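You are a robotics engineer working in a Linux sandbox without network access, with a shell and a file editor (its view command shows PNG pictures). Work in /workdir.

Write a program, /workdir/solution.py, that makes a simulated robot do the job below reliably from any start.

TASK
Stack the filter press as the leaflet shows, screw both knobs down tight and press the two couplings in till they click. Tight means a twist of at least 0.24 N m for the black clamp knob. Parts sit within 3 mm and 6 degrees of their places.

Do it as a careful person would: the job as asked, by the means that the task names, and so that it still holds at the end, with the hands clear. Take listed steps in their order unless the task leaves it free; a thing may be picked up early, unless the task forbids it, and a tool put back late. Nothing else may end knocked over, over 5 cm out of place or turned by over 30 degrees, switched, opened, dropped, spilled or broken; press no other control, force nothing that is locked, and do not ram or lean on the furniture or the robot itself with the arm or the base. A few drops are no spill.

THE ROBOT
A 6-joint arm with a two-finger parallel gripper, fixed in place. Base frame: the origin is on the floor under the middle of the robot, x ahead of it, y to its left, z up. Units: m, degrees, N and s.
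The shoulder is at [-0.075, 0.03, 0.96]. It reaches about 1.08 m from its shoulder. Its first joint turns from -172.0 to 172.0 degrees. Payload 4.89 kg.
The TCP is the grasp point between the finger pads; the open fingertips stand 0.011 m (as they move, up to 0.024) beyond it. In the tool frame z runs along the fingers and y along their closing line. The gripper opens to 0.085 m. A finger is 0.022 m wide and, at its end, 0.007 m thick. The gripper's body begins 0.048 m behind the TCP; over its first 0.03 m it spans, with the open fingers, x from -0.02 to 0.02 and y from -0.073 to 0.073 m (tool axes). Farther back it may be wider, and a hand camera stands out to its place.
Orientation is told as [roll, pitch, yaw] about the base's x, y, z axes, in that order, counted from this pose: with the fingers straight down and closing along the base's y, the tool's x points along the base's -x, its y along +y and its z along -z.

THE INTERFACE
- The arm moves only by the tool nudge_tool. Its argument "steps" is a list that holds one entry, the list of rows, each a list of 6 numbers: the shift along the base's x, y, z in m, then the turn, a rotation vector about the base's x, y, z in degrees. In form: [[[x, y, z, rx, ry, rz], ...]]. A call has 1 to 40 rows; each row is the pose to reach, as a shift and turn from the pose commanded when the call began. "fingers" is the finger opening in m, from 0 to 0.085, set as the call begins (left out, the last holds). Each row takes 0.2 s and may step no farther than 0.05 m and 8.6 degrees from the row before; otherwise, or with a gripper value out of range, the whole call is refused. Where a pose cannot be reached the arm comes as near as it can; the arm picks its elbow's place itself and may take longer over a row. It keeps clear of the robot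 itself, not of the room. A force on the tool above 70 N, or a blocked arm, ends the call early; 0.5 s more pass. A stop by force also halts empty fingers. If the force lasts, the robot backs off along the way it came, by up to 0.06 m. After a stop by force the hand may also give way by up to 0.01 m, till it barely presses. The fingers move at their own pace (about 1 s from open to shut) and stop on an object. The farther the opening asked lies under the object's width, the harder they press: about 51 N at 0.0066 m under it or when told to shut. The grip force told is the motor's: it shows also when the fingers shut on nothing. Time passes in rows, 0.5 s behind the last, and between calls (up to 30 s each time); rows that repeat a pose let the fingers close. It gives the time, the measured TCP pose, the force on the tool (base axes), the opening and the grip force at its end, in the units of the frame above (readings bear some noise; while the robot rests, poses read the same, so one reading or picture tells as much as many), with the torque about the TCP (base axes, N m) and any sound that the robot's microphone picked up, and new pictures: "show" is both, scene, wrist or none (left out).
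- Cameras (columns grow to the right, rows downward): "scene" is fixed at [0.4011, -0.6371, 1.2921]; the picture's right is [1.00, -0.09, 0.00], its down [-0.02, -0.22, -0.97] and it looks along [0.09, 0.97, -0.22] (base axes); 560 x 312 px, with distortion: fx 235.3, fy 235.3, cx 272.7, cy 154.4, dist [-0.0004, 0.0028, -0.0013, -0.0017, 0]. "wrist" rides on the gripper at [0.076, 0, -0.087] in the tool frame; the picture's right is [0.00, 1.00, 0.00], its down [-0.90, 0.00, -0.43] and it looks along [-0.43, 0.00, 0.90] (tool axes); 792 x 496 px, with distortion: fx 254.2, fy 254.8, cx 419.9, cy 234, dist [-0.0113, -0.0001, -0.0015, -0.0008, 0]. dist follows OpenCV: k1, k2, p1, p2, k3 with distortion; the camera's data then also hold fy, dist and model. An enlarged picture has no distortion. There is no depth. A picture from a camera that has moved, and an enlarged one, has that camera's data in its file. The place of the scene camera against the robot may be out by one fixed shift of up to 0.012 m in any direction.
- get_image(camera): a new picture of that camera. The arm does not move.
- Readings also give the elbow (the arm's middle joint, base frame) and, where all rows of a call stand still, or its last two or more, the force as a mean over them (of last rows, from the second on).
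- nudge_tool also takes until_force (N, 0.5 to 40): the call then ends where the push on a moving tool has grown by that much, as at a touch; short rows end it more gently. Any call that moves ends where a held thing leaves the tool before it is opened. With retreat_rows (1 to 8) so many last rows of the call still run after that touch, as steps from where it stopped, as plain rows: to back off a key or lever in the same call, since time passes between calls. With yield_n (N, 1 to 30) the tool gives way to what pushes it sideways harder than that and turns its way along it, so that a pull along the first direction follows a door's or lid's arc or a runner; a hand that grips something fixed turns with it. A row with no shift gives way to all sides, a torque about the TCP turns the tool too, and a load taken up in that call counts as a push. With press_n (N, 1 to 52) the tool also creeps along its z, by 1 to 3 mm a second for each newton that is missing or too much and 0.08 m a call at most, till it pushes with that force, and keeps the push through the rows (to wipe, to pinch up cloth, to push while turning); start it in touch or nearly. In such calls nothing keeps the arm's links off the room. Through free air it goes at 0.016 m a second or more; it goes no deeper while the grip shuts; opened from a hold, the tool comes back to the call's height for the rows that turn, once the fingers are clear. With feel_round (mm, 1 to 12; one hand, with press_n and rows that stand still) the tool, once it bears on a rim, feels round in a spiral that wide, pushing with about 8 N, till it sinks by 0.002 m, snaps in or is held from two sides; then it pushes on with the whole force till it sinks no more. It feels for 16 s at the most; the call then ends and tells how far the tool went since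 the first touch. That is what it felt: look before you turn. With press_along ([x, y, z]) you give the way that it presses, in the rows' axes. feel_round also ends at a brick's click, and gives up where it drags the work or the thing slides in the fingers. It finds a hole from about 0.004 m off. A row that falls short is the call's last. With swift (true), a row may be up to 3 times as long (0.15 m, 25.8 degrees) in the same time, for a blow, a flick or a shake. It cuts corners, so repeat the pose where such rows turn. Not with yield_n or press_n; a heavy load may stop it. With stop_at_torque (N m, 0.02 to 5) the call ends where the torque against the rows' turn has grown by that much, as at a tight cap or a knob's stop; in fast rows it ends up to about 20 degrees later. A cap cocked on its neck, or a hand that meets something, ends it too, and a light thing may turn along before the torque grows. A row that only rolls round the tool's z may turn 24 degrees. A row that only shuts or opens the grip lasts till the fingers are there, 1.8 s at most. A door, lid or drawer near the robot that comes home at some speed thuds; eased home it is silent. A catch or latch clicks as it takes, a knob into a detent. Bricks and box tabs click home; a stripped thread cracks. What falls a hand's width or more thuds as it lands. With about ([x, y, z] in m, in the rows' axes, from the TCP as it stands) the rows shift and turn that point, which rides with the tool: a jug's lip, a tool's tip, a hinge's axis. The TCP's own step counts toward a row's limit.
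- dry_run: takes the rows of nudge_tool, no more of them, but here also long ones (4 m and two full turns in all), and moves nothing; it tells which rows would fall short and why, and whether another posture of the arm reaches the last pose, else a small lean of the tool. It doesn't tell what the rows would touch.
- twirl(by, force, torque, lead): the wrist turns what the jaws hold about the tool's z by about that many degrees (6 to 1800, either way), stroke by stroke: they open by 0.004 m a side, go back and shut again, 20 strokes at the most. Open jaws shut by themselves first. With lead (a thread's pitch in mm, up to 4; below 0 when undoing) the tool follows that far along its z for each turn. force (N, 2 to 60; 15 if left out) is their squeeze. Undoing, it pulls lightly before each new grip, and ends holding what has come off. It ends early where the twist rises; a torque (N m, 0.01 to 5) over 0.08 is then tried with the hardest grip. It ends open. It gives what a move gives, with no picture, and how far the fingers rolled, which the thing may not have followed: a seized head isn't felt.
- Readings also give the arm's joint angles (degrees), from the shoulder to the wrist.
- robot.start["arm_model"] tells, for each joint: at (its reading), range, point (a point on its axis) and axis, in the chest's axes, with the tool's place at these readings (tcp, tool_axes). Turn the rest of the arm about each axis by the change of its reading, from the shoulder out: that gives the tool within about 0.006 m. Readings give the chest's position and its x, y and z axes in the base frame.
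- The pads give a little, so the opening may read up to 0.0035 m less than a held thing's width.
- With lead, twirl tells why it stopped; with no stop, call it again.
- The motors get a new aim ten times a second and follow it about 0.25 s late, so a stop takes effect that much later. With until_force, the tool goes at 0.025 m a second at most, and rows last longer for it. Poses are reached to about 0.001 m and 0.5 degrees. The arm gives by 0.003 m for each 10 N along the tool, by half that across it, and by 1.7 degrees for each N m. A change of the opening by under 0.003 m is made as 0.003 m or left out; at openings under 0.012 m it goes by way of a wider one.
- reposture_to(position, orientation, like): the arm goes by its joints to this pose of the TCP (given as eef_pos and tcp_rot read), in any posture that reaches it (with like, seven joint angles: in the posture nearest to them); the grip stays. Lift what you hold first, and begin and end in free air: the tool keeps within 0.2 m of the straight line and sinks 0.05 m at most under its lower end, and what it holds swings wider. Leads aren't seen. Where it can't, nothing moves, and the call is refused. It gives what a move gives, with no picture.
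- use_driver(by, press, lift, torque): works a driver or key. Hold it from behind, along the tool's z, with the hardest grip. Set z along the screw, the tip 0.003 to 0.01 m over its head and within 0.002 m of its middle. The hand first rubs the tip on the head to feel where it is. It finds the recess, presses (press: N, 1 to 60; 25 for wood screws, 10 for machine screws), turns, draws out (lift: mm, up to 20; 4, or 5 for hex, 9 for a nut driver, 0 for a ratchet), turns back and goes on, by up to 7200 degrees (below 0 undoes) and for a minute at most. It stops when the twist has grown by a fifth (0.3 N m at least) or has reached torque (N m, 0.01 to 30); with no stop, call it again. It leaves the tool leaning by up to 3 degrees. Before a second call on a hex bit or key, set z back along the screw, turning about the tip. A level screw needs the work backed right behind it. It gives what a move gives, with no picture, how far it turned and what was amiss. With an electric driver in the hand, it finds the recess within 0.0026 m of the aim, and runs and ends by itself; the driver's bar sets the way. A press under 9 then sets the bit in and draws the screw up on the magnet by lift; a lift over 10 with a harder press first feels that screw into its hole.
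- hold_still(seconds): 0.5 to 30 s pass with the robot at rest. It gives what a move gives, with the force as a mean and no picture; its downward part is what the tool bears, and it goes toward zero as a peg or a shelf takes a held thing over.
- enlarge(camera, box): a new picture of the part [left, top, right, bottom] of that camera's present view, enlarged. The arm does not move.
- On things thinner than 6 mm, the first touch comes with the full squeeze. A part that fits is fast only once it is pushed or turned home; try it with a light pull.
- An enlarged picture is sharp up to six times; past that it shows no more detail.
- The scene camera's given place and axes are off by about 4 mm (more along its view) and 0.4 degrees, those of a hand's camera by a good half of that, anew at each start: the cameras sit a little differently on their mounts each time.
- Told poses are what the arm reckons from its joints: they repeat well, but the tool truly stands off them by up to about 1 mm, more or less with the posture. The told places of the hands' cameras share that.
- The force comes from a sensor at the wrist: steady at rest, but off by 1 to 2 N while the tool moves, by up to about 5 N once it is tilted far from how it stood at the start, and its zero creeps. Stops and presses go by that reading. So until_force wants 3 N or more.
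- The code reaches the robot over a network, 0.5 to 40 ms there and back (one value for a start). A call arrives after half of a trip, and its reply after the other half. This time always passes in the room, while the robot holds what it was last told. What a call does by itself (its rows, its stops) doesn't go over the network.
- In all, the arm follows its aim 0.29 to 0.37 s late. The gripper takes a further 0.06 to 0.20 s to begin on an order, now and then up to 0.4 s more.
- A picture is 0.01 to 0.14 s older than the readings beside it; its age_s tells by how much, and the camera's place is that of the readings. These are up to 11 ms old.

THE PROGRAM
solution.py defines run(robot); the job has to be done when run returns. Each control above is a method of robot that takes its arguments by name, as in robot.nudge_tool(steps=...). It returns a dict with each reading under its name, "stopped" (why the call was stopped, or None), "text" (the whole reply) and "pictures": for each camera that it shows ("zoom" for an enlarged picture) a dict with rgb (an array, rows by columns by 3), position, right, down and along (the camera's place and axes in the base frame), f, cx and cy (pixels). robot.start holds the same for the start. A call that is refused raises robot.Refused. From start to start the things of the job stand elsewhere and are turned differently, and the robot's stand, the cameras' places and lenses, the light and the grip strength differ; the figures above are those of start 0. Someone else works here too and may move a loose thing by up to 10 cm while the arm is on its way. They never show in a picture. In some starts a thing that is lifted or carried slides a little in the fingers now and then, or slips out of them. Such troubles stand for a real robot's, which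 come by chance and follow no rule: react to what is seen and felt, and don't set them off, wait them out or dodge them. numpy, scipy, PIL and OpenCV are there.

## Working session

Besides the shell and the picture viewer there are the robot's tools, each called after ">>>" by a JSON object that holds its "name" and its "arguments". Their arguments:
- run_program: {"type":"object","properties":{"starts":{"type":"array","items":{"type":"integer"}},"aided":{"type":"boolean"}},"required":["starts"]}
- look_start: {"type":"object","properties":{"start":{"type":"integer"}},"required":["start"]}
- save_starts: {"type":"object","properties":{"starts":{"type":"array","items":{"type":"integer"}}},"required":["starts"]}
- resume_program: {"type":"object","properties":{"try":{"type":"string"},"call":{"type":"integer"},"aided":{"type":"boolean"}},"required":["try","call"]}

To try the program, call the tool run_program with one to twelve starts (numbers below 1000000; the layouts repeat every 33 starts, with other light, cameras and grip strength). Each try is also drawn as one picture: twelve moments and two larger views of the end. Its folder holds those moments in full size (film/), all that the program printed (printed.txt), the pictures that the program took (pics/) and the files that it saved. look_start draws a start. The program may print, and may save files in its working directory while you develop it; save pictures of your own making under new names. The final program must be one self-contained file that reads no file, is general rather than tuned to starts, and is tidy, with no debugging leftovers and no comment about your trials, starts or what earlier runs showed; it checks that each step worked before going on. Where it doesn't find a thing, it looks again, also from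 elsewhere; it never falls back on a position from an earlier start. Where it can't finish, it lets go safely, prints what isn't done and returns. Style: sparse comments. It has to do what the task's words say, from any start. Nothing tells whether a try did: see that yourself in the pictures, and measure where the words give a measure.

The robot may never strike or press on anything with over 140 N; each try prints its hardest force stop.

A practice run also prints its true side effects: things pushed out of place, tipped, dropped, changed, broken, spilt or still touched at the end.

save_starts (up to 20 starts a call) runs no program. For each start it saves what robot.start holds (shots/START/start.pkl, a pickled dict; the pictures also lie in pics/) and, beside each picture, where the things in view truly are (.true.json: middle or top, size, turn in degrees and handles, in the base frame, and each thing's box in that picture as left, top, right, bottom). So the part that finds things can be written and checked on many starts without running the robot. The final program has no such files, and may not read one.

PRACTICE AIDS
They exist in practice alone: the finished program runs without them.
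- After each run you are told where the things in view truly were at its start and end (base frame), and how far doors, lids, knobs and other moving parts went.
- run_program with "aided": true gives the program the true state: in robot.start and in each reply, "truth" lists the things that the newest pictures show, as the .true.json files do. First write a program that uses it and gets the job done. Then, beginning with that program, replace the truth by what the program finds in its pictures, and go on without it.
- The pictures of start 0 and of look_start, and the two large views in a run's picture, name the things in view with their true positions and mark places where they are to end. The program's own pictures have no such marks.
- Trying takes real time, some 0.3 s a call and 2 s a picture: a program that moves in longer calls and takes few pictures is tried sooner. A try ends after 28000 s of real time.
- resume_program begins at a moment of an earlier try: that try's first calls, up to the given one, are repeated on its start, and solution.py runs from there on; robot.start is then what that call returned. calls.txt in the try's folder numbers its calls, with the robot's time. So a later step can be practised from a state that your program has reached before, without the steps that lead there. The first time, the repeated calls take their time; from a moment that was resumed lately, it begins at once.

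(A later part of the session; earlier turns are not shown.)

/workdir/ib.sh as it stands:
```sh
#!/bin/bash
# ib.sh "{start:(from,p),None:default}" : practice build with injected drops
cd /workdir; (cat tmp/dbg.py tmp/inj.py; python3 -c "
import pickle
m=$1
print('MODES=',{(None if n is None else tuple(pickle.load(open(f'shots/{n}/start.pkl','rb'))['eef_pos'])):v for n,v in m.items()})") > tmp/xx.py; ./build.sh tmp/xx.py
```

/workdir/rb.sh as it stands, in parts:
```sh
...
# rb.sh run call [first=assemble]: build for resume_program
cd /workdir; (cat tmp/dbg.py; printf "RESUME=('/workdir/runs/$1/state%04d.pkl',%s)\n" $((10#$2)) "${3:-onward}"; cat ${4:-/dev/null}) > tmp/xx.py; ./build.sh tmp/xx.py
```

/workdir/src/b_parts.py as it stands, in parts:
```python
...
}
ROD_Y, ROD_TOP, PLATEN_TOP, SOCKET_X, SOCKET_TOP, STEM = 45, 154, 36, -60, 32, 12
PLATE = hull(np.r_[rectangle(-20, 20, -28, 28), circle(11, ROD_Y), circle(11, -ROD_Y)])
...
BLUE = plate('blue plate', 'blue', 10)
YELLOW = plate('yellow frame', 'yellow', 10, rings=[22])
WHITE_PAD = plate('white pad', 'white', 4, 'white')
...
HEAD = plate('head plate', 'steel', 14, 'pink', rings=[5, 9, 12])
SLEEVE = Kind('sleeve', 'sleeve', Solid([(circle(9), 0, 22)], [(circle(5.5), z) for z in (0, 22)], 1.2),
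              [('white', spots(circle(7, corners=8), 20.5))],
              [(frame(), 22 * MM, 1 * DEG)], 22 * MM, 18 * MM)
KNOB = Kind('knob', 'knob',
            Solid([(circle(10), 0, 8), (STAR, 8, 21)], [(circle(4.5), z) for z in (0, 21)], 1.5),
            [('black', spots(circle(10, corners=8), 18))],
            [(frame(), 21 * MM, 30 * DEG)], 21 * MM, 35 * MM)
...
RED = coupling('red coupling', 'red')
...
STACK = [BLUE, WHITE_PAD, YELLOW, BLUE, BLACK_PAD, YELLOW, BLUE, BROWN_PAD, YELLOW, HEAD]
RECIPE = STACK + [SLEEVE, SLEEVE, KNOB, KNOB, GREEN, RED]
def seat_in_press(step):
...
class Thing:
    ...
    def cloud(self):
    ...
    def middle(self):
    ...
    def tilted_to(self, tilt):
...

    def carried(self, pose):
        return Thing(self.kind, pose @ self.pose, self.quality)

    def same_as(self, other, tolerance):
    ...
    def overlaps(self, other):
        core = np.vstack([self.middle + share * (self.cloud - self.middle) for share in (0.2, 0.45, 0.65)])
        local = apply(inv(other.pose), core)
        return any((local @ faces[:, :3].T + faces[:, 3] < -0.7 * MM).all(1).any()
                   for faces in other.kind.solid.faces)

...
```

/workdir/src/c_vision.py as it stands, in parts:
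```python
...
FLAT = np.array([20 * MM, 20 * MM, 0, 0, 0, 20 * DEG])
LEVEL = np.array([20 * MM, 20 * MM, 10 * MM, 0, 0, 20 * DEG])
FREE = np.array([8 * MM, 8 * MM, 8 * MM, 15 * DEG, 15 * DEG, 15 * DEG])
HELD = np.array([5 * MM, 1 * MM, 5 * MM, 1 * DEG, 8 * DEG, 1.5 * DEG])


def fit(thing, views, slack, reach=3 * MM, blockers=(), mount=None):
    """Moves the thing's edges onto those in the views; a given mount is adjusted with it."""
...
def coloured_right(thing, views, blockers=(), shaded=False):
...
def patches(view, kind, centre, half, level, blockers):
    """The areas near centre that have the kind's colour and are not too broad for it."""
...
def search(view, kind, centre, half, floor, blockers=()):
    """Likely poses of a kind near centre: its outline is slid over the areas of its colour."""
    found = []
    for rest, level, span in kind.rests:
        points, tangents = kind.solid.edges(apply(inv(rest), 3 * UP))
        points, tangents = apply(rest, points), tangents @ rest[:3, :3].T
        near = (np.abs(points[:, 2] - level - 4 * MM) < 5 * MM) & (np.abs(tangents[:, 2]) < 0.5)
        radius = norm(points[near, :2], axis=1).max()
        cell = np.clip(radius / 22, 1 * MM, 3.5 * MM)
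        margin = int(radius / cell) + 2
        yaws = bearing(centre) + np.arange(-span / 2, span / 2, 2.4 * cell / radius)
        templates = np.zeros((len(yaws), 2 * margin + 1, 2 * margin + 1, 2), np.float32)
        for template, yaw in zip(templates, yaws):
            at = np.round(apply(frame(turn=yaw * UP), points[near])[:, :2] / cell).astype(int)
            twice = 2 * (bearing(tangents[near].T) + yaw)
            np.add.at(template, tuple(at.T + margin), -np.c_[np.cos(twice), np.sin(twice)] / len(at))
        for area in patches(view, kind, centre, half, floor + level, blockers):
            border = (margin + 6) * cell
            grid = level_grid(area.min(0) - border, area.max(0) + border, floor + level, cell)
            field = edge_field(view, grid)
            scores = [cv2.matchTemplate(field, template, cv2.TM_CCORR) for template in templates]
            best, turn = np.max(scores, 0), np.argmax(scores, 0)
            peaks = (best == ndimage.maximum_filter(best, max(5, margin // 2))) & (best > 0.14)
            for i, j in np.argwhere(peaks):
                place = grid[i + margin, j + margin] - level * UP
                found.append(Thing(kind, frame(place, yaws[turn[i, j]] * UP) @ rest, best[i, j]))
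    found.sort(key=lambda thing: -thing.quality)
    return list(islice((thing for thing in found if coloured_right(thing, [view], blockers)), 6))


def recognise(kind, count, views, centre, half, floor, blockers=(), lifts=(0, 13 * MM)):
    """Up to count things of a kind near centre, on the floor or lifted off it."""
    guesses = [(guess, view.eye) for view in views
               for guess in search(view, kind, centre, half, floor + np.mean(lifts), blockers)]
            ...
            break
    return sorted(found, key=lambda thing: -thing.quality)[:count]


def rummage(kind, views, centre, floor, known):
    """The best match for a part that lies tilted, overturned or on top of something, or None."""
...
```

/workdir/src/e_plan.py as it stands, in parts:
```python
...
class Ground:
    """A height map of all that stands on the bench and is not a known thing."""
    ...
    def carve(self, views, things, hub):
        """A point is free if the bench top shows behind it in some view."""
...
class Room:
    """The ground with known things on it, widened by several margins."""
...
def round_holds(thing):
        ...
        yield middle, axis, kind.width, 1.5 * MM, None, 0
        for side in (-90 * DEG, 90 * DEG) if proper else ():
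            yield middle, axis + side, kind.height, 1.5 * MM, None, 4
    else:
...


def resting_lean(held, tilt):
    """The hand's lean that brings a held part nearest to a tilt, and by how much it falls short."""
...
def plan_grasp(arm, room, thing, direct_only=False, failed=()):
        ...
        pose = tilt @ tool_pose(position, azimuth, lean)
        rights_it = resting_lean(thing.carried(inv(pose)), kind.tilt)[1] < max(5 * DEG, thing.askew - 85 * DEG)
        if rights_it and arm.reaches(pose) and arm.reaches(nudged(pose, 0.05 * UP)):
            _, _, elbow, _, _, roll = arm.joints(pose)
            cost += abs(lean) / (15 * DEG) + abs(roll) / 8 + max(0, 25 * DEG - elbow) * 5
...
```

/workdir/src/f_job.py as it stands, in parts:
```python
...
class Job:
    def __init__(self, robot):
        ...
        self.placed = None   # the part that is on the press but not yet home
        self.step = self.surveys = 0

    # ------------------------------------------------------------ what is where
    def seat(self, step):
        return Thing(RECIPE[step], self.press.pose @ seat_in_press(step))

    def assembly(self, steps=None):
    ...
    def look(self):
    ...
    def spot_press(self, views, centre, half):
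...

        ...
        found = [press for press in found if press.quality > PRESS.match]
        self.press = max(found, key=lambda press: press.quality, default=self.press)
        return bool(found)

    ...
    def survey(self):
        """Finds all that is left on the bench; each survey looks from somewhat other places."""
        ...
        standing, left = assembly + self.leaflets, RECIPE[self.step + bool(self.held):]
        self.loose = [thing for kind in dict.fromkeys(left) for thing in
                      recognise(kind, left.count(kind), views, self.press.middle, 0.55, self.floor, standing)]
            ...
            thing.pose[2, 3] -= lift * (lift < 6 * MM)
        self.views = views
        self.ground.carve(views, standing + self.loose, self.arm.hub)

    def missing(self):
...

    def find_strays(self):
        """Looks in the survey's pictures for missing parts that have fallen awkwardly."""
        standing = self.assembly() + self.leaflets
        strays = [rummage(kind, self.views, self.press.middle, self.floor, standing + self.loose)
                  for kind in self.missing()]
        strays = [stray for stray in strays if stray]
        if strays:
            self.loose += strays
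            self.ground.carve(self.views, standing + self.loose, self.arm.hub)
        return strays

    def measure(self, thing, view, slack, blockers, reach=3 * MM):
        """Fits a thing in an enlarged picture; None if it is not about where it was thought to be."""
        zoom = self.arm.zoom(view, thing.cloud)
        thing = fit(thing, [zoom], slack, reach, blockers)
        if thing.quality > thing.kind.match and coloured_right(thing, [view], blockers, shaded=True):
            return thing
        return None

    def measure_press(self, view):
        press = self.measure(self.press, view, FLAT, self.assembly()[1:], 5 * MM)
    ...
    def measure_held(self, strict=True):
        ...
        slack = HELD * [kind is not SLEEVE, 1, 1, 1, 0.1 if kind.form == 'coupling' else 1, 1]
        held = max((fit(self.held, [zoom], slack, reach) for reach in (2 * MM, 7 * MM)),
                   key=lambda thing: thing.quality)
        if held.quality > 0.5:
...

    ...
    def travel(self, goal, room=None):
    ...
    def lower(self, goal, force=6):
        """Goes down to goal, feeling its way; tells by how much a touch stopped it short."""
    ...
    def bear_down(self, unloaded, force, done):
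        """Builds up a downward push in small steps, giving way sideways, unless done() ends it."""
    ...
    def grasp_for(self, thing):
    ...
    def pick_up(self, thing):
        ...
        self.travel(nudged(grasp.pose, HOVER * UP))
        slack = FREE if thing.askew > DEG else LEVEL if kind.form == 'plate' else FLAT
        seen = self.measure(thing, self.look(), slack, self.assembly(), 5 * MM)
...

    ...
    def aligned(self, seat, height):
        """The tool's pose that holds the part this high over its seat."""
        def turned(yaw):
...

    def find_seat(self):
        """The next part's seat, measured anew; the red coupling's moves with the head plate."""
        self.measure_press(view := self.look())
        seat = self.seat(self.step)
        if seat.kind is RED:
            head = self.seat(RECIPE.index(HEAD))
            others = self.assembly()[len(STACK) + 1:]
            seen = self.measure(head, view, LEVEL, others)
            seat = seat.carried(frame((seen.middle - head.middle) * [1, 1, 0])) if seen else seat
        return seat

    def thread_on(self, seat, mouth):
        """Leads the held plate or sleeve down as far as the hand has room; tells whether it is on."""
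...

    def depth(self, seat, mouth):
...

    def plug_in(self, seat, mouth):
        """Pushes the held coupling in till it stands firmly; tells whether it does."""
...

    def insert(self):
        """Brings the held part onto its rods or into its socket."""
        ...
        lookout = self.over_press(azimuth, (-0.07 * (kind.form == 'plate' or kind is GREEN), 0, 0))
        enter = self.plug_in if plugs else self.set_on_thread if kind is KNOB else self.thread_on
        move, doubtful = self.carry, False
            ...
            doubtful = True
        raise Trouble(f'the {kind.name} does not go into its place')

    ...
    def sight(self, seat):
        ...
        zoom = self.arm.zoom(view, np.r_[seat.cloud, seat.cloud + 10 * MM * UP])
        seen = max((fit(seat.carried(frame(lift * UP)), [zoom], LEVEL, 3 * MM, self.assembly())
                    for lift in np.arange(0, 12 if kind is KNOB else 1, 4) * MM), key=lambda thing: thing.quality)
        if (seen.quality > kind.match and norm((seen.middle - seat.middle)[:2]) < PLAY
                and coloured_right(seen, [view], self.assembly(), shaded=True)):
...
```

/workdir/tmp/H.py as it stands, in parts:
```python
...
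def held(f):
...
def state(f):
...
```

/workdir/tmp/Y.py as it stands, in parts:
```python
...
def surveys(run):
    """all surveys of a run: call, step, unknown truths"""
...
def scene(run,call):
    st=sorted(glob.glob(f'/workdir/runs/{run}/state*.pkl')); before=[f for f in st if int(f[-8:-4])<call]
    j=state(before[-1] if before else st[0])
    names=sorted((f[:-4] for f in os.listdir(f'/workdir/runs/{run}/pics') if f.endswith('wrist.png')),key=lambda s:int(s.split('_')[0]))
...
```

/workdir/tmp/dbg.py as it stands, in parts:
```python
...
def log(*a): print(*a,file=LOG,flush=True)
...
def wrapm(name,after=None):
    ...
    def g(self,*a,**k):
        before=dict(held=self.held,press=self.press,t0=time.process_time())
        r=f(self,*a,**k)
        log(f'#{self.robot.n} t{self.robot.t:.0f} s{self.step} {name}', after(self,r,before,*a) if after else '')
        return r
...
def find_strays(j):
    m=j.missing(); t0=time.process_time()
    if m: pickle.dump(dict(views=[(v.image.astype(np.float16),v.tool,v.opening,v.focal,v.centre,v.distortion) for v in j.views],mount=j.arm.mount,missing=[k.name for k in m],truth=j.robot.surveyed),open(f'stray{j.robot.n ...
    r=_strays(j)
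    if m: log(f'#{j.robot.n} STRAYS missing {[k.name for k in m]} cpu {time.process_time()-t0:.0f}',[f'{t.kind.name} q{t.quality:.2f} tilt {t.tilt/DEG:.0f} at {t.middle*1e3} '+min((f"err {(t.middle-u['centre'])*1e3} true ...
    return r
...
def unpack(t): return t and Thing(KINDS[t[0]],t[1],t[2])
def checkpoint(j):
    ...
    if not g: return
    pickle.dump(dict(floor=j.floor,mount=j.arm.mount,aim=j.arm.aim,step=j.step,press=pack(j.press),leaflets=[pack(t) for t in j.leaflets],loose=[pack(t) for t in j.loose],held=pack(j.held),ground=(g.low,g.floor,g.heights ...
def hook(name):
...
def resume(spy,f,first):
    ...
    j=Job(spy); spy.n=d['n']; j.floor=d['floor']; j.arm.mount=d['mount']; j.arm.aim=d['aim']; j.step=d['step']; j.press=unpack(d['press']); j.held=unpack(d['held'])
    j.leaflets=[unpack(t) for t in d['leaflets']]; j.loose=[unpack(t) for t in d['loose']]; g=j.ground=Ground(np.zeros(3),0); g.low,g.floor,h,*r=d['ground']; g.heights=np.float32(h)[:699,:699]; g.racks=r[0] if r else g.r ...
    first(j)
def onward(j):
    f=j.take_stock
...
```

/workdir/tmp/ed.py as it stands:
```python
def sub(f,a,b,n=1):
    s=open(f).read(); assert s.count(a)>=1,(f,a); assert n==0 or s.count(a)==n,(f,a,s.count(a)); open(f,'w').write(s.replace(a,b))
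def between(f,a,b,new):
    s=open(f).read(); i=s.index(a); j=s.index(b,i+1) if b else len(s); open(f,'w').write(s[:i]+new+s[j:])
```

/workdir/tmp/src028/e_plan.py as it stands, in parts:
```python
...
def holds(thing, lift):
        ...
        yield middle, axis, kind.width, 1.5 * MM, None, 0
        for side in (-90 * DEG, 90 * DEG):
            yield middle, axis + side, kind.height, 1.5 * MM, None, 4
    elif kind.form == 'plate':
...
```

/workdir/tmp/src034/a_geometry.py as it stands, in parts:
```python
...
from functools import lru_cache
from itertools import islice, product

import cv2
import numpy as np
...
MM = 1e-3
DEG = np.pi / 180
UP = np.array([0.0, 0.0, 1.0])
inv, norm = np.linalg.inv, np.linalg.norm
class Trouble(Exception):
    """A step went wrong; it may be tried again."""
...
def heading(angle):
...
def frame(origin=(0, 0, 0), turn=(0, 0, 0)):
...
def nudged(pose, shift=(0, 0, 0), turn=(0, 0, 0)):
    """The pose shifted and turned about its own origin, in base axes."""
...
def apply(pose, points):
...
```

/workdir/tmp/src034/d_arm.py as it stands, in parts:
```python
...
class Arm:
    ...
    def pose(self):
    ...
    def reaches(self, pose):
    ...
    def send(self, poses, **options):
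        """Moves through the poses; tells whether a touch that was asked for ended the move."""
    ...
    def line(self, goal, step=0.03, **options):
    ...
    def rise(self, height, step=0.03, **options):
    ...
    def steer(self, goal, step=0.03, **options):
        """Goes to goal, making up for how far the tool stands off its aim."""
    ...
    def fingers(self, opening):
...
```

View /workdir/tmp/m.png

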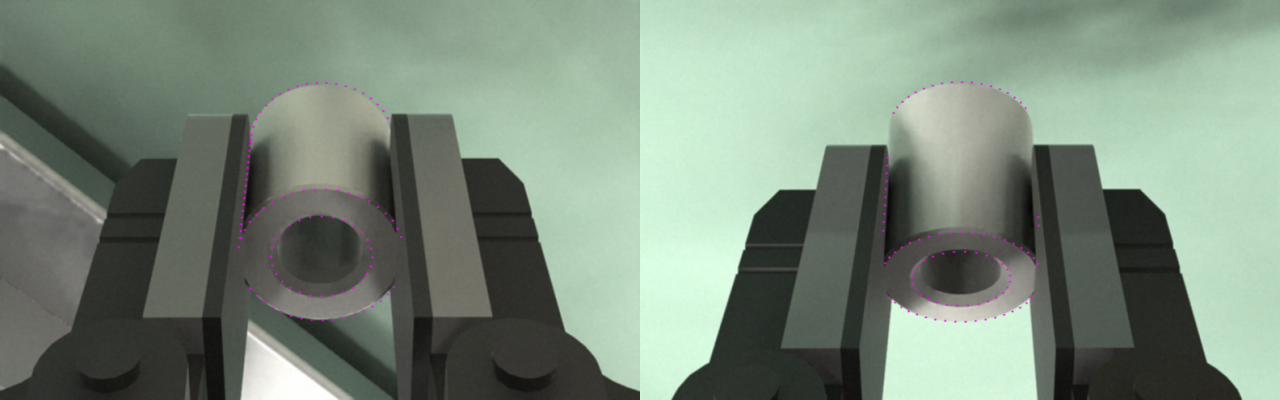

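```bash
cd /workdir && export OMP_NUM_THREADS=1 && python3 - <<'E'
import sys; sys.path.insert(0,'tmp')
from ed import *
f='src/b_parts.py'
sub(f,'''        local = apply(inv(other.pose), core)
''','''        core = core[norm(core - self.middle, axis=1) > WINDOW * MM * (self.kind is YELLOW)]
        local = apply(inv(other.pose), core)
''')
sub(f,"ROD_Y, ROD_TOP, PLATEN_TOP, SOCKET_X, SOCKET_TOP, STEM = 45, 154, 36, -60, 32, 12","ROD_Y, ROD_TOP, PLATEN_TOP, SOCKET_X, SOCKET_TOP, STEM, WINDOW = 45, 154, 36, -60, 32, 12, 22")
sub(f,"rings=[22])","rings=[WINDOW])")
f='src/c_vision.py'
between(f,'def rummage(kind',None,'''def tumble(guess, views, floor, known):
    """The best fit that is found by tilting a guess every way, or None."""
    kind = guess.kind
    tilts = (45, 90, 135, 175) if kind is KNOB else (90,) if kind is SLEEVE else (18, 36)
    turns = [0 * UP] + [tilt * DEG * heading(way * 45 * DEG) for tilt in tilts for way in range(8)]
    fits = sorted((fit(guess.turned(turn), views, FREE, 8 * MM, known) for turn in turns), key=QUALITY)
    fits = [fit(thing, views, FREE, 3 * MM, known) for thing in fits[-4:]]
    return max((thing for thing in fits
                if thing.quality > kind.match + 0.1 and thing.cloud[:, 2].min() > floor - 4 * MM
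                and coloured_right(thing, views, known, shaded=True) and not any(map(thing.overlaps, known))),
               key=QUALITY, default=None)


def rummage(kind, views, centre, floor, known):
    """The best match for a part that lies tilted, overturned or on top of something, or None."""
    guesses, found = [], []
    for view, lift in product(views, np.arange(0, 0.17, 0.012)):
        half = 0.55 if lift < 0.03 else 0.14
        if kind in (SLEEVE, KNOB):
            areas = patches(view, kind, centre, half, floor + lift + kind.width / 2, known)
            guesses += [Thing(kind, frame(area.mean(0) - kind.height / 2 * UP), 1.0) for area in areas]
        else:
            guesses += search(view, kind, centre, half, floor + lift, known)
    guesses = [guess for guess in guesses if not any(guess.same_as(other, 12 * MM) for other in known)]
    middles = np.reshape([guess.middle for guess in guesses], (-1, 3))
    near = np.exp(-(norm(middles[:, None] - middles, axis=2) / (8 * MM)) ** 2)
    support = near @ [guess.quality for guess in guesses]
    for _ in range(min(12, len(guesses))):
        best = support.argmax()
        support *= 1 - near[best] ** 0.2
        found += filter(None, [tumble(guesses[best], views, floor, known)])
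        if found and found[-1].quality > 0.85:
            break
    return max(found, key=QUALITY, default=None)


''')
sub(f,'''HELD = np.array([5 * MM, 1 * MM, 5 * MM, 1 * DEG, 8 * DEG, 1.5 * DEG])
''','''HELD = np.array([5 * MM, 1 * MM, 5 * MM, 1 * DEG, 8 * DEG, 1.5 * DEG])
QUALITY = attrgetter('quality')
''')
sub(f,"    found.sort(key=lambda thing: -thing.quality)","    found.sort(key=QUALITY, reverse=True)")
sub(f,"sorted(found, key=lambda thing: -thing.quality)[:count]","sorted(found, key=QUALITY, reverse=True)[:count]")
sub('src/a_geometry.py',"from itertools import islice, product\n","from itertools import islice, product\nfrom operator import attrgetter\n")
f='src/e_plan.py'
sub(f,"        for side in (-90 * DEG, 90 * DEG) if proper else ():\n","        for side in (-90 * DEG, 90 * DEG):\n")
sub(f,'''        rights_it = resting_lean(thing.carried(inv(pose)), kind.tilt)[1] < max(5 * DEG, thing.askew - 85 * DEG)
        if rights_it and arm.reaches(pose) and arm.reaches(nudged(pose, 0.05 * UP)):
''','''        if arm.reaches(pose) and arm.reaches(nudged(pose, 0.05 * UP)):
            left_askew = resting_lean(thing.carried(inv(pose)), kind.tilt)[1]
            cost += 8 * (left_askew > max(9 * DEG, thing.askew - 83 * DEG))
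''')
f='src/f_job.py'
sub(f,"key=lambda press: press.quality","key=QUALITY")
sub(f,'''        held = max((fit(self.held, [zoom], slack, reach) for reach in (2 * MM, 7 * MM)),
                   key=lambda thing: thing.quality)''','''        held = max((fit(self.held, [zoom], slack, reach) for reach in (2 * MM, 7 * MM)), key=QUALITY)''')
between(f,'    def find_strays(self):','    def measure(self','''    def find_strays(self):
        """Looks in the survey's pictures for parts that have fallen awkwardly."""
        standing, strays = self.assembly() + self.leaflets, []
        for thing in [thing for thing in self.loose if thing.quality < thing.kind.match + 0.15]:
            others = [other for other in self.loose if other is not thing]
            stray = tumble(thing, self.views, self.floor, standing + others)
            if stray and stray.askew > 5 * DEG and stray.quality > thing.quality + 0.06:
                self.loose = others
                strays.append(stray)
        self.loose += strays
        for kind in self.missing():
            stray = rummage(kind, self.views, self.press.middle, self.floor, standing + self.loose)
            if stray:
                self.loose.append(stray)
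                strays.append(stray)
        if strays:
            self.ground.carve(self.views, standing + self.loose, self.arm.hub)
        return strays

''')
sub(f,"slack = FREE if thing.askew > DEG else LEVEL if kind.form == 'plate' else FLAT","slack = FLAT if kind.form != 'plate' else FREE if thing.askew > DEG else LEVEL")
# red coupling's seat follows the head plate
sub(f,'''        return Thing(RECIPE[step], self.press.pose @ seat_in_press(step))
''','''        shift = self.head_shift * (RECIPE[step] is RED)
        return Thing(RECIPE[step], nudged(self.press.pose @ seat_in_press(step), shift))
''')
sub(f,'''        self.step = self.surveys = 0
''','''        self.head_shift = np.zeros(3)   # how the head plate has used its play on the rods
        self.step = self.surveys = 0
''')
between(f,'    def find_seat(self):','    def thread_on','''    def find_seat(self):
        """The next part's seat, measured anew."""
        view = self.look()
        self.measure_press(view)
        if RECIPE[self.step].form == 'coupling':
            head = self.seat(RECIPE.index(HEAD))
            seen = self.measure(head, view, LEVEL, self.assembly()[len(STACK) + 1:])
            if seen:
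                self.head_shift = np.clip(seen.middle - head.middle, -1 * MM, 1 * MM) * [1, 1, 0]
        return self.seat(self.step)

''')
between(f,'    def plug_in(self','    def insert(self','''    def plug_in(self, seat, mouth, feel):
        """Pushes the held coupling in till it stands firmly; tells whether it does."""
        arm = self.arm
        arm.fingers(seat.kind.width - 8 * MM)
        unloaded = arm.force
        self.lower(self.aligned(seat, mouth - 6 * MM), force=4)
        if self.depth(seat, mouth) < -3 * MM:
            return False
        if feel:
            arm.send([arm.aim] * 2, press_n=9, press_along=[0, 0, -1], feel_round=3)
        self.bear_down(unloaded, 25, lambda: self.depth(seat, mouth) > 5.2 * MM)
        arm.line(arm.pose)
        self.measure_held(strict=False)
        return self.depth(seat, mouth) > 3.2 * MM and self.held.carried(arm.pose).tilt < 6 * DEG

''')
between(f,"        enter = self.plug_in if plugs","        raise Trouble(f'the {kind.name} does not go into",'''        enter = self.set_on_thread if kind is KNOB else self.thread_on
        for attempt in range(6):
            if attempt:
                self.travel(lookout)
                seat = self.find_seat()
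            (self.travel if attempt else self.carry)(self.aligned(seat, mouth + 20 * MM))
            press = fit(self.press, [self.measure_held()], FLAT, 5 * MM, self.assembly()[1:])
            if attempt or plugs or press.quality > 0.5 and press.same_as(self.press, 1.5 * MM):
                for gap in (8 * MM, 4 * MM):
                    arm.steer(self.aligned(seat, mouth + gap), 5 * MM)
                if self.plug_in(seat, mouth, feel=attempt > 1) if plugs else enter(seat, mouth):
                    self.placed = self.held.carried(arm.pose)
                    return
                arm.rise(15 * MM, 5 * MM)
''')
between(f,"        seen = max((fit(seat.carried","        if (seen.quality > kind.match and norm",'''        guesses = [Thing(kind, nudged(seat.pose, lift * MM * UP, turn * DEG * UP))
                   for lift, turn in (product((0, 4, 8), (0, 10, 20)) if kind is KNOB else [(0, 0)])]
        seen = max((fit(guess, [zoom], LEVEL, 3 * MM, self.assembly()) for guess in guesses), key=QUALITY)
''')
sub('tmp/dbg.py',"    m=j.missing(); t0=time.process_time()\n","    m=j.missing(); t0=time.process_time(); checkpoint(j)\n")
sub('tmp/dbg.py',"    if m: log(f'#{j.robot.n} STRAYS","    if m or r: log(f'#{j.robot.n} STRAYS")
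sub('tmp/dbg.py',"n=j.robot.n,start","n=j.robot.n,bounds=j.bounds.ground.heights.astype(np.float16),start")
sub('tmp/dbg.py',"j.placed=unpack(d.get('placed'))\n","j.placed=unpack(d.get('placed'))\n    w=Ground(np.zeros(3),j.floor); w.low=g.low; w.heights=np.float32(d['bounds']) if 'bounds' in d else w.heights+0.03; j.bounds=Room(w,[j.press])\n")
sub('tmp/dbg.py',"        r=f(self,*a,**k)\n","        r=f(self,*a,**k)\n")
E
cat rb.sh; cat > tmp/t26.py <<'E'
from Y import *
def resurvey(run,call):
    j=scene(run,call); views=j.views
    j.step=dict((c,s) for c,s,_ in surveys(run))[call]
    it=iter(views); j.look_from=lambda p:next(it); j.can_look_from=lambda p:True
    j.survey(); return j
if __name__=='__main__':
  for run in sys.argv[1:]:
    for call,step,unknown in surveys(run):
        t0=time.time(); j=resurvey(run,call); t1=time.time(); m=j.missing(); s=j.find_strays(); out=[]
        for t in s:
            g=j.grasp_for(t); out.append(f'{t.kind.name} q{t.quality:.2f} tilt {t.tilt/DEG:.0f} {t.middle.round(3)} grasp '+(f'{g.cost:.1f} w{g.width*1e3:.0f} lean {np.degrees(np.arccos(-g.pose[2,2])):.0f}' if g else 'NONE'))
        print(run[-7:],call,step,[k.name for k in m],out,[(u['name'][:9],u['tilt']) for u in unknown],'t%.0f+%.0f'%(t1-t0,time.time()-t1),flush=True)
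E
cd tmp; (timeout 560 python3 t26.py 034_start20 034_start32 > o1 2>&1 & timeout 560 python3 t26.py 034_start15 034_start27 034_start5 > o2 2>&1; wait); cat o1 o2 | cut -c1-200
```

```text
#!/bin/bash
# rb.sh run call [first=assemble]: build for resume_program
cd /workdir; (cat tmp/dbg.py; printf "RESUME=('/workdir/runs/$1/state%04d.pkl',%s)\n" $((10#$2)) "${3:-onward}"; cat ${4:-/dev/null}) > tmp/xx.py; ./build.sh tmp/xx.py
start20 62 0 [] [] [] t19+0
start20 133 2 [] [] [] t17+0
start20 162 2 [] ['yellow frame q0.91 tilt 21 [0.617 0.45  0.763] grasp 40.6 w36 lean 39'] [] t18+4
start20 191 2 ['yellow frame'] ['yellow frame q0.91 tilt 20 [0.617 0.45  0.763] grasp 38.9 w36 lean 43'] [] t19+12
start20 246 3 [] ['yellow frame q0.90 tilt 21 [0.617 0.45  0.763] grasp 40.4 w36 lean 36'] [] t19+4
start20 323 5 [] ['yellow frame q0.89 tilt 20 [0.617 0.45  0.763] grasp 40.6 w36 lean 39'] [('yellow sp', 20)] t17+8
start20 442 8 [] ['yellow frame q0.91 tilt 21 [0.617 0.45  0.763] grasp 40.4 w36 lean 36'] [] t14+4
start20 463 8 [] ['yellow frame q0.88 tilt 21 [0.617 0.45  0.763] grasp 40.6 w36 lean 40'] [] t13+4
start20 483 8 [] ['yellow frame q0.90 tilt 20 [0.617 0.45  0.763] grasp 40.6 w36 lean 39'] [] t14+4
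start20 503 8 ['yellow frame'] ['yellow frame q0.91 tilt 20 [0.617 0.45  0.762] grasp 38.9 w36 lean 43'] [] t14+8
start20 523 8 [] ['yellow frame q0.92 tilt 22 [0.617 0.45  0.763] grasp 40.4 w36 lean 37'] [] t14+4
start20 543 8 [] ['yellow frame q0.89 tilt 21 [0.617 0.45  0.763] grasp 40.6 w36 lean 39'] [] t14+4
start32 62 0 [] [] [] t19+0
start32 143 2 [] [] [] t16+0
start32 162 2 [] [] [] t19+0
start32 269 5 [] [] [] t12+0
start32 324 6 [] [] [] t14+0
start32 353 6 [] [] [] t15+0
start32 509 10 ['sleeve'] ['sleeve q0.71 tilt 94 [0.702 0.311 0.747] grasp 32.9 w22 lean 49'] [('white sle', 90)] t10+13
start32 556 11 [] [] [('white sle', 90)] t9+1
start32 577 11 ['sleeve'] ['sleeve q0.77 tilt 94 [0.703 0.311 0.748] grasp 33.1 w22 lean 53'] [('white sle', 90)] t11+11
start32 598 11 ['sleeve'] ['sleeve q0.70 tilt 97 [0.703 0.311 0.747] grasp 40.1 w22 lean 45'] [('white sle', 90)] t11+12
start32 613 11 [] [] [('white sle', 90)] t8+1
start32 633 11 ['sleeve'] ['sleeve q0.74 tilt 94 [0.703 0.311 0.747] grasp 33.1 w22 lean 53'] [('white sle', 90)] t9+12
start32 654 11 ['sleeve'] ['sleeve q0.69 tilt 96 [0.703 0.311 0.747] grasp 33.1 w22 lean 53'] [('white sle', 90)] t9+12
start15 59 0 [] [] [] t18+0
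start15 88 0 [] [] [] t16+0
start15 222 4 [] ['black pad q0.86 tilt 16 [0.724 0.334 0.752] grasp 11.9 w56 lean 16'] [] t16+5
start15 241 4 [] ['black pad q0.83 tilt 16 [0.724 0.334 0.752] grasp 11.9 w56 lean 16'] [] t16+3
start15 260 4 [] ['black pad q0.85 tilt 16 [0.724 0.334 0.752] grasp 11.9 w56 lean 16'] [] t17+3
start15 279 4 [] ['black pad q0.85 tilt 16 [0.724 0.334 0.752] grasp 11.9 w56 lean 16'] [] t17+3
start15 298 4 [] ['black pad q0.80 tilt 15 [0.724 0.334 0.752] grasp 11.9 w56 lean 15'] [] t17+3
start15 323 4 [] ['black pad q0.86 tilt 16 [0.724 0.334 0.751] grasp 11.8 w56 lean 16'] [] t16+3
start27 59 0 [] [] [] t18+0
start27 88 0 [] [] [] t18+0
start27 169 2 [] [] [] t17+0
start27 444 10 [] [] [('white sle', 90)] t12+1
start27 492 11 ['sleeve'] ['sleeve q0.70 tilt 103 [0.664 0.275 0.751] grasp 14.3 w18 lean 30'] [('white sle', 90)] t13+12
start27 507 11 ['sleeve'] ['sleeve q0.69 tilt 90 [0.663 0.275 0.748] grasp 14.2 w18 lean 26'] [('white sle', 90)] t9+11
start27 528 11 [] [] [('white sle', 90)] t10+1
start27 548 11 [] [] [('white sle', 90)] t13+1
start27 568 11 [] [] [('white sle', 90)] t9+1
start27 588 11 [] [] [('white sle', 90)] t10+1
_start5 62 0 [] [] [] t19+0
_start5 535 14 [] [] [] t5+0
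_start5 675 15 ['red coupling'] ['red coupling q0.77 tilt 88 [0.675 0.526 0.87 ] grasp 8.8 w16 lean 45'] [('red inlet', 90)] t2+24
```

```bash
cd /workdir/tmp && export OMP_NUM_THREADS=1 && cat > t27.py <<'E'
from t26 import *
for run,call,at in (('034_start27',444,(0.662,0.275,0.748)),('034_start27',528,(0.662,0.275,0.748)),('034_start27',548,(0.662,0.275,0.748)),('034_start32',556,(0.701,0.311,0.748)),('034_start32',613,(0.701,0.311,0.748))):
    j=resurvey(run,call); known=j.assembly()+j.leaflets
    for t in j.loose:
      if t.kind is SLEEVE:
        print(run,call,round(t.quality,2),(t.middle-at)*1e3)
        turns=[0*UP]+[90*DEG*heading(w*22.5*DEG) for w in range(8)]
        for slack,r in ((FREE,8),(FREE,4),(FLAT*[1,1,1,1,1,1],4)):
            fits=[fit(fit(t.turned(u),j.views,slack,r*MM,known),j.views,slack,3*MM,known) for u in turns]
            print('   ',r,' '.join(f'{f.quality:.2f}/{f.tilt/DEG:.0f}/{norm(f.middle-at)*1e3:.0f}{"" if coloured_right(f,j.views,known,shaded=True) else "c"}' for f in fits))
E
python3 t27.py
```

```text
034_start27 444 0.74 [95.0195 -9.3506  3.2899]
    8 0.73/2/96 0.47/96/93 0.44/83/100c 0.45/88/99c 0.44/82/100c 0.47/101/102c 0.49/96/97 0.43/92/98c 0.52/88/93c
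    4 0.73/1/96 0.45/88/92 0.42/83/100c 0.50/79/95 0.46/99/100 0.45/80/95 0.49/97/97 0.45/92/98c 0.52/88/93c
    4 0.74/0/96 0.43/90/93 0.38/90/94 0.41/90/93 0.35/90/99 0.37/90/96 0.42/90/98c 0.42/90/99c 0.41/90/96c
034_start27 444 0.58 [330.3164 -10.7186  13.8521]
    8 0.59/3/331 0.45/98/335 0.60/63/330 0.61/63/330 0.53/71/327 0.50/105/323 0.47/108/324 0.51/78/323 0.38/72/333
    4 0.58/3/331 0.37/95/325 0.53/64/330 0.64/63/330 0.52/70/330 0.49/104/327 0.46/102/328 0.41/106/324 0.42/91/328
    4 0.57/0/331 0.28/90/334 0.39/90/337 0.43/90/332 0.40/90/332 0.39/90/331 0.34/90/331 0.24/90/332 0.41/90/335
034_start27 528 0.58 [330.9051 -10.8842  13.5051]
    8 0.57/2/331 0.46/102/335 0.42/102/333 0.61/67/329 0.57/71/326 0.49/104/324 0.48/103/325 0.51/78/324 0.39/71/323
    4 0.57/2/331 0.43/102/333 0.43/101/332 0.60/67/329 0.56/70/327 0.43/101/330 0.51/102/326 0.42/97/330 0.39/89/329
    4 0.57/0/331 0.42/90/337 0.43/90/335 0.47/90/332 0.43/90/332 0.34/90/332 0.34/90/331 0.43/90/331 0.38/90/332
034_start27 548 0.55 [ 217.9164 -124.207    13.1082]
    8 0.56/3/251 0.44/99/258 0.47/76/246 0.50/75/246 0.50/73/246 0.40/99/252 0.40/102/252 0.38/87/250 0.34/96/249
    4 0.56/3/251 0.42/100/258 0.49/96/247 0.45/78/249 0.54/73/246 0.43/77/247 0.38/107/250 0.39/88/251 0.36/94/250
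    4 0.54/0/251 0.34/90/253 0.39/90/252 0.39/90/251 0.42/90/251 0.35/90/249 0.29/90/249 0.38/90/253 0.28/90/252
034_start32 556 0.57 [ 210.3191 -271.4646   12.145 ]
    8 0.56/4/345 0.50/101/349 0.50/83/338 0.55/76/339 0.50/77/339 0.49/105/342 0.52/87/344 0.49/88/344 0.36/102/349
    4 0.55/4/345 0.49/101/349 0.50/83/338 0.55/76/339 0.50/83/342 0.34/101/343 0.48/88/344 0.48/88/344 0.42/91/342
    4 0.54/0/344 0.41/90/345 0.39/90/344 0.47/90/344 0.44/90/344 0.31/90/345 0.45/90/345 0.46/90/345 0.35/90/344
034_start32 613 0.56 [ 291.8347 -189.3263   12.9621]
    8 0.55/1/348 0.50/103/350 0.50/79/345 0.53/76/344 0.53/76/344 0.51/105/341 0.48/101/347 0.42/92/348 0.47/87/334
    4 0.56/1/348 0.41/98/355 0.50/76/345 0.54/76/344 0.51/75/344 0.49/99/346 0.40/106/352 0.43/94/348 0.35/89/348
    4 0.55/0/348 0.45/90/352 0.44/90/349 0.44/90/347 0.45/90/348 0.45/90/349 0.32/90/349 0.41/90/349 0.35/90/349
```

```bash
cd /workdir && export OMP_NUM_THREADS=1 && python3 - <<'E'
import sys; sys.path.insert(0,'tmp')
from ed import *
f='src/b_parts.py'
sub(f,'''    def carried(self, pose):''','''    def settled(self, floor):
        """Laid squarely on a face or side, and on the floor, as far as it nearly lies so."""
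        square = np.round(self.tilt / (90 * DEG)) * 90 * DEG
        near = abs(self.tilt - square) < (4 if self.kind.form == 'plate' else 14) * DEG
        thing = self.tilted_to(square) if near else self
        lift = thing.cloud[:, 2].min() - floor
        return thing.carried(frame(-lift * UP)) if lift < 6 * MM else thing

    def carried(self, pose):''')
f='src/f_job.py'
between(f,"        self.loose = [thing for kind in dict.fromkeys(left)","        self.views = views",'''        self.loose = [thing.settled(self.floor) for kind in dict.fromkeys(left) for thing in
                      recognise(kind, left.count(kind), views, self.press.middle, 0.55, self.floor, standing)
                      if thing.quality > kind.match + 0.05]
''')
between(f,'    def find_strays(self):','    def measure(self','''    def find_strays(self):
        """Looks in the survey's pictures for missing or doubtful parts that have fallen awkwardly."""
        standing, strays = self.assembly() + self.leaflets, []
        doubtful = [thing for thing in self.loose if thing.quality < thing.kind.match + 0.1
                    or any(norm(pose[:3, 3] - thing.middle) < 0.03 for pose in self.failed[-1:])]
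        for thing in [Thing(kind, frame()) for kind in self.missing()] + doubtful:
            others = [other for other in self.loose if other is not thing]
            stray = rummage(thing.kind, self.views, self.press.middle, self.floor, standing + others)
            if stray and stray.quality > thing.quality + 0.06 and not stray.same_as(thing, 4 * MM):
                strays.append(stray.settled(self.floor))
                self.loose = others + strays[-1:]
        if strays:
            self.ground.carve(self.views, standing + self.loose, self.arm.hub)
        return strays

''')
sub('tmp/Y.py',"    j=state(before[-1] if before else st[0])","    j=state(before[-1] if before else st[0]); j.placed=None")
E
cd tmp; (timeout 570 python3 t26.py 034_start13 034_start32 > o1 2>&1 & timeout 570 python3 t26.py 034_start27 034_start7 034_start3 034_start11 > o2 2>&1; wait); cat o1 o2 | cut -c1-200 | grep -v "\[\] \[\] \[\] t[0-9]*+0"
```

```text
start13 274 4 [] ['black pad q0.75 tilt 15 [0.669 0.516 0.751] grasp 5.6 w56 lean 15'] [('black fil', 15)] t17+30
start13 293 4 ['black pad'] ['black pad q0.72 tilt 16 [0.669 0.516 0.751] grasp 5.6 w56 lean 16'] [('black fil', 15)] t16+28
start13 519 6 [] ['blue plate q0.91 tilt 13 [0.46  0.581 0.758] grasp 9.3 w56 lean 13'] [('blue drai', 13)] t15+6
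start13 538 6 ['blue plate'] ['blue plate q0.91 tilt 13 [0.46  0.581 0.758] grasp 9.3 w56 lean 13'] [] t14+5
start13 557 6 ['blue plate'] ['blue plate q0.86 tilt 14 [0.461 0.581 0.758] grasp 9.3 w56 lean 14'] [('blue drai', 13)] t15+6
start13 576 6 ['blue plate'] ['blue plate q0.91 tilt 13 [0.46  0.581 0.758] grasp 9.3 w56 lean 13'] [('blue drai', 13)] t14+6
start32 509 10 ['sleeve'] ['sleeve q0.71 tilt 90 [0.702 0.311 0.749] grasp 30.0 w22 lean 4'] [('white sle', 90)] t8+12
start32 556 11 ['sleeve'] [] [('white sle', 90)] t8+11
start32 577 11 ['sleeve'] ['sleeve q0.77 tilt 90 [0.703 0.311 0.749] grasp 27.8 w18 lean 34'] [('white sle', 90)] t11+11
start32 598 11 ['sleeve'] ['sleeve q0.70 tilt 90 [0.703 0.311 0.749] grasp 27.3 w18 lean 26'] [('white sle', 90)] t11+12
start32 613 11 ['sleeve'] ['sleeve q0.73 tilt 90 [0.703 0.311 0.749] grasp 30.2 w22 lean 8'] [('white sle', 90)] t9+12
start32 633 11 ['sleeve'] ['sleeve q0.74 tilt 90 [0.703 0.311 0.749] grasp 30.0 w22 lean 4'] [('white sle', 90)] t9+11
start32 654 11 ['sleeve'] ['sleeve q0.69 tilt 90 [0.703 0.311 0.749] grasp 27.8 w18 lean 34'] [('white sle', 90)] t9+12
start27 444 10 ['sleeve'] ['sleeve q0.69 tilt 90 [0.663 0.276 0.749] grasp 14.0 w18 lean 26'] [('white sle', 90)] t11+11
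start27 492 11 ['sleeve'] ['sleeve q0.70 tilt 90 [0.664 0.275 0.749] grasp 14.0 w18 lean 26'] [('white sle', 90)] t12+11
start27 507 11 ['sleeve'] ['sleeve q0.69 tilt 90 [0.663 0.275 0.749] grasp 14.2 w18 lean 26'] [('white sle', 90)] t8+10
start27 528 11 ['sleeve'] ['sleeve q0.71 tilt 90 [0.663 0.276 0.749] grasp 14.0 w18 lean 26'] [('white sle', 90)] t9+11
start27 548 11 ['sleeve'] ['sleeve q0.71 tilt 90 [0.664 0.275 0.749] grasp 14.2 w18 lean 26'] [('white sle', 90)] t10+10
start27 568 11 ['sleeve'] ['sleeve q0.71 tilt 90 [0.663 0.276 0.749] grasp 14.2 w18 lean 26'] [('white sle', 90)] t8+10
start27 588 11 ['sleeve'] ['sleeve q0.71 tilt 90 [0.663 0.276 0.749] grasp 14.2 w18 lean 26'] [('white sle', 90)] t8+9
_start7 440 12 ['knob'] ['knob q0.66 tilt 49 [ 0.719 -0.544  0.755] grasp 25.1 w35 lean 45'] [('black cla', 0)] t7+33
_start3 63 0 [] [] [] t21+21
```

```bash
cd /workdir && grep -n "def settled" -A8 src/b_parts.py | head -12; grep -n "def find_strays" -A16 src/f_job.py; for k in knob sleeve "black pad" "green coupling" "red coupling"; do echo -n "$k: "; grep -h "  measure $k q" runs/0{28,34}_start*/log.txt | sed 's/.* q\(0\.[0-9]*\|1.00\) .*/\1/' | sort -n | awk '{a[NR]=$1} END{print NR, a[1],a[2],a[3],a[int(NR/2)]}'; done; grep -h "s1[23] sight q" runs/0{28,34}_start*/log.txt | sed 's/.* q\(0\.[0-9]*\|1.00\) .*/\1/' | sort -n | head -5 | xargs
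```

```text
140:    def settled(self, floor):
141-        """Laid squarely on a face or side, and on the floor, as far as it nearly lies so."""
142-        square = np.round(self.tilt / (90 * DEG)) * 90 * DEG
143-        near = abs(self.tilt - square) < (4 if self.kind.form == 'plate' else 14) * DEG
144-        thing = self.tilted_to(square) if near else self
145-        lift = thing.cloud[:, 2].min() - floor
146-        return thing.carried(frame(-lift * UP)) if lift < 6 * MM else thing
147-
148-    def carried(self, pose):
135:    def find_strays(self):
136-        """Looks in the survey's pictures for missing or doubtful parts that have fallen awkwardly."""
137-        standing, strays = self.assembly() + self.leaflets, []
138-        doubtful = [thing for thing in self.loose if thing.quality < thing.kind.match + 0.1
139-                    or any(norm(pose[:3, 3] - thing.middle) < 0.03 for pose in self.failed[-1:])]
140-        for thing in [Thing(kind, frame()) for kind in self.missing()] + doubtful:
141-            others = [other for other in self.loose if other is not thing]
142-            stray = rummage(thing.kind, self.views, self.press.middle, self.floor, standing + others)
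143-            if stray and stray.quality > thing.quality + 0.06 and not stray.same_as(thing, 4 * MM):
144-                strays.append(stray.settled(self.floor))
145-                self.loose = others + strays[-1:]
146-        if strays:
147-            self.ground.carve(self.views, standing + self.loose, self.arm.hub)
148-        return strays
149-
150-    def measure(self, thing, view, slack, blockers, reach=3 * MM):
151-        """Fits a thing in an enlarged picture; None if it is not about where it was thought to be."""
knob: 39 0.63 0.64 0.70 0.84
sleeve: 42 0.88 0.90 0.90 0.94
black pad: 31 0.57 0.58 0.94 0.97
green coupling: 21 0.59 0.59 0.60 0.64
red coupling: 30 0.55 0.55 0.56 0.65
0.87 0.89 0.90 0.90 0.92
```

```bash
cd /workdir && export OMP_NUM_THREADS=1 && python3 - <<'E'
import sys; sys.path.insert(0,'tmp')
from ed import *
f='src/c_vision.py'
sub(f,'''    fits = [fit(thing, views, FREE, 3 * MM, known) for thing in fits[-4:]]
    return max((thing for thing in fits
                if thing.quality > kind.match + 0.1 and thing.cloud[:, 2].min() > floor - 4 * MM
''','''    fits = [fit(thing, views, FREE, 3 * MM, known) for thing in fits[-4:]]
    least = kind.match + (0.16 if kind is KNOB else 0.1)
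    return max((thing for thing in fits
                if thing.quality > least and thing.cloud[:, 2].min() > floor - 4 * MM
''')
E
./ib.sh "{17:(10,1),18:(10,1),19:(12,1),2:(12,1),8:(12,1),12:(0,.5),16:(0,.5),21:(3,.6),22:(10,1),23:(5,.6),24:(12,1),None:(9,1)}" && rm -rf tmp/src035 && cp -r src tmp/src035 && python3 -m pyflakes solution.py 2>&1 | head; tail -12 tmp/dbg.py
```

```text
python3.13: No module named pyflakes
    first(j)
def onward(j):
    f=j.take_stock
    def skip(): j.take_stock=f
    j.take_stock=skip; j.work(); j.withdraw()
def stock(j): j.work(); j.withdraw()
_run=run
def run(robot):
    spy=Spy(robot); t=time.time()
    try: resume(spy,*RESUME) if RESUME else _run(spy)
    except BaseException: log(traceback.format_exc()); print(traceback.format_exc()[-600:])
    log('end',spy.n,spy.t,time.time()-t)
```

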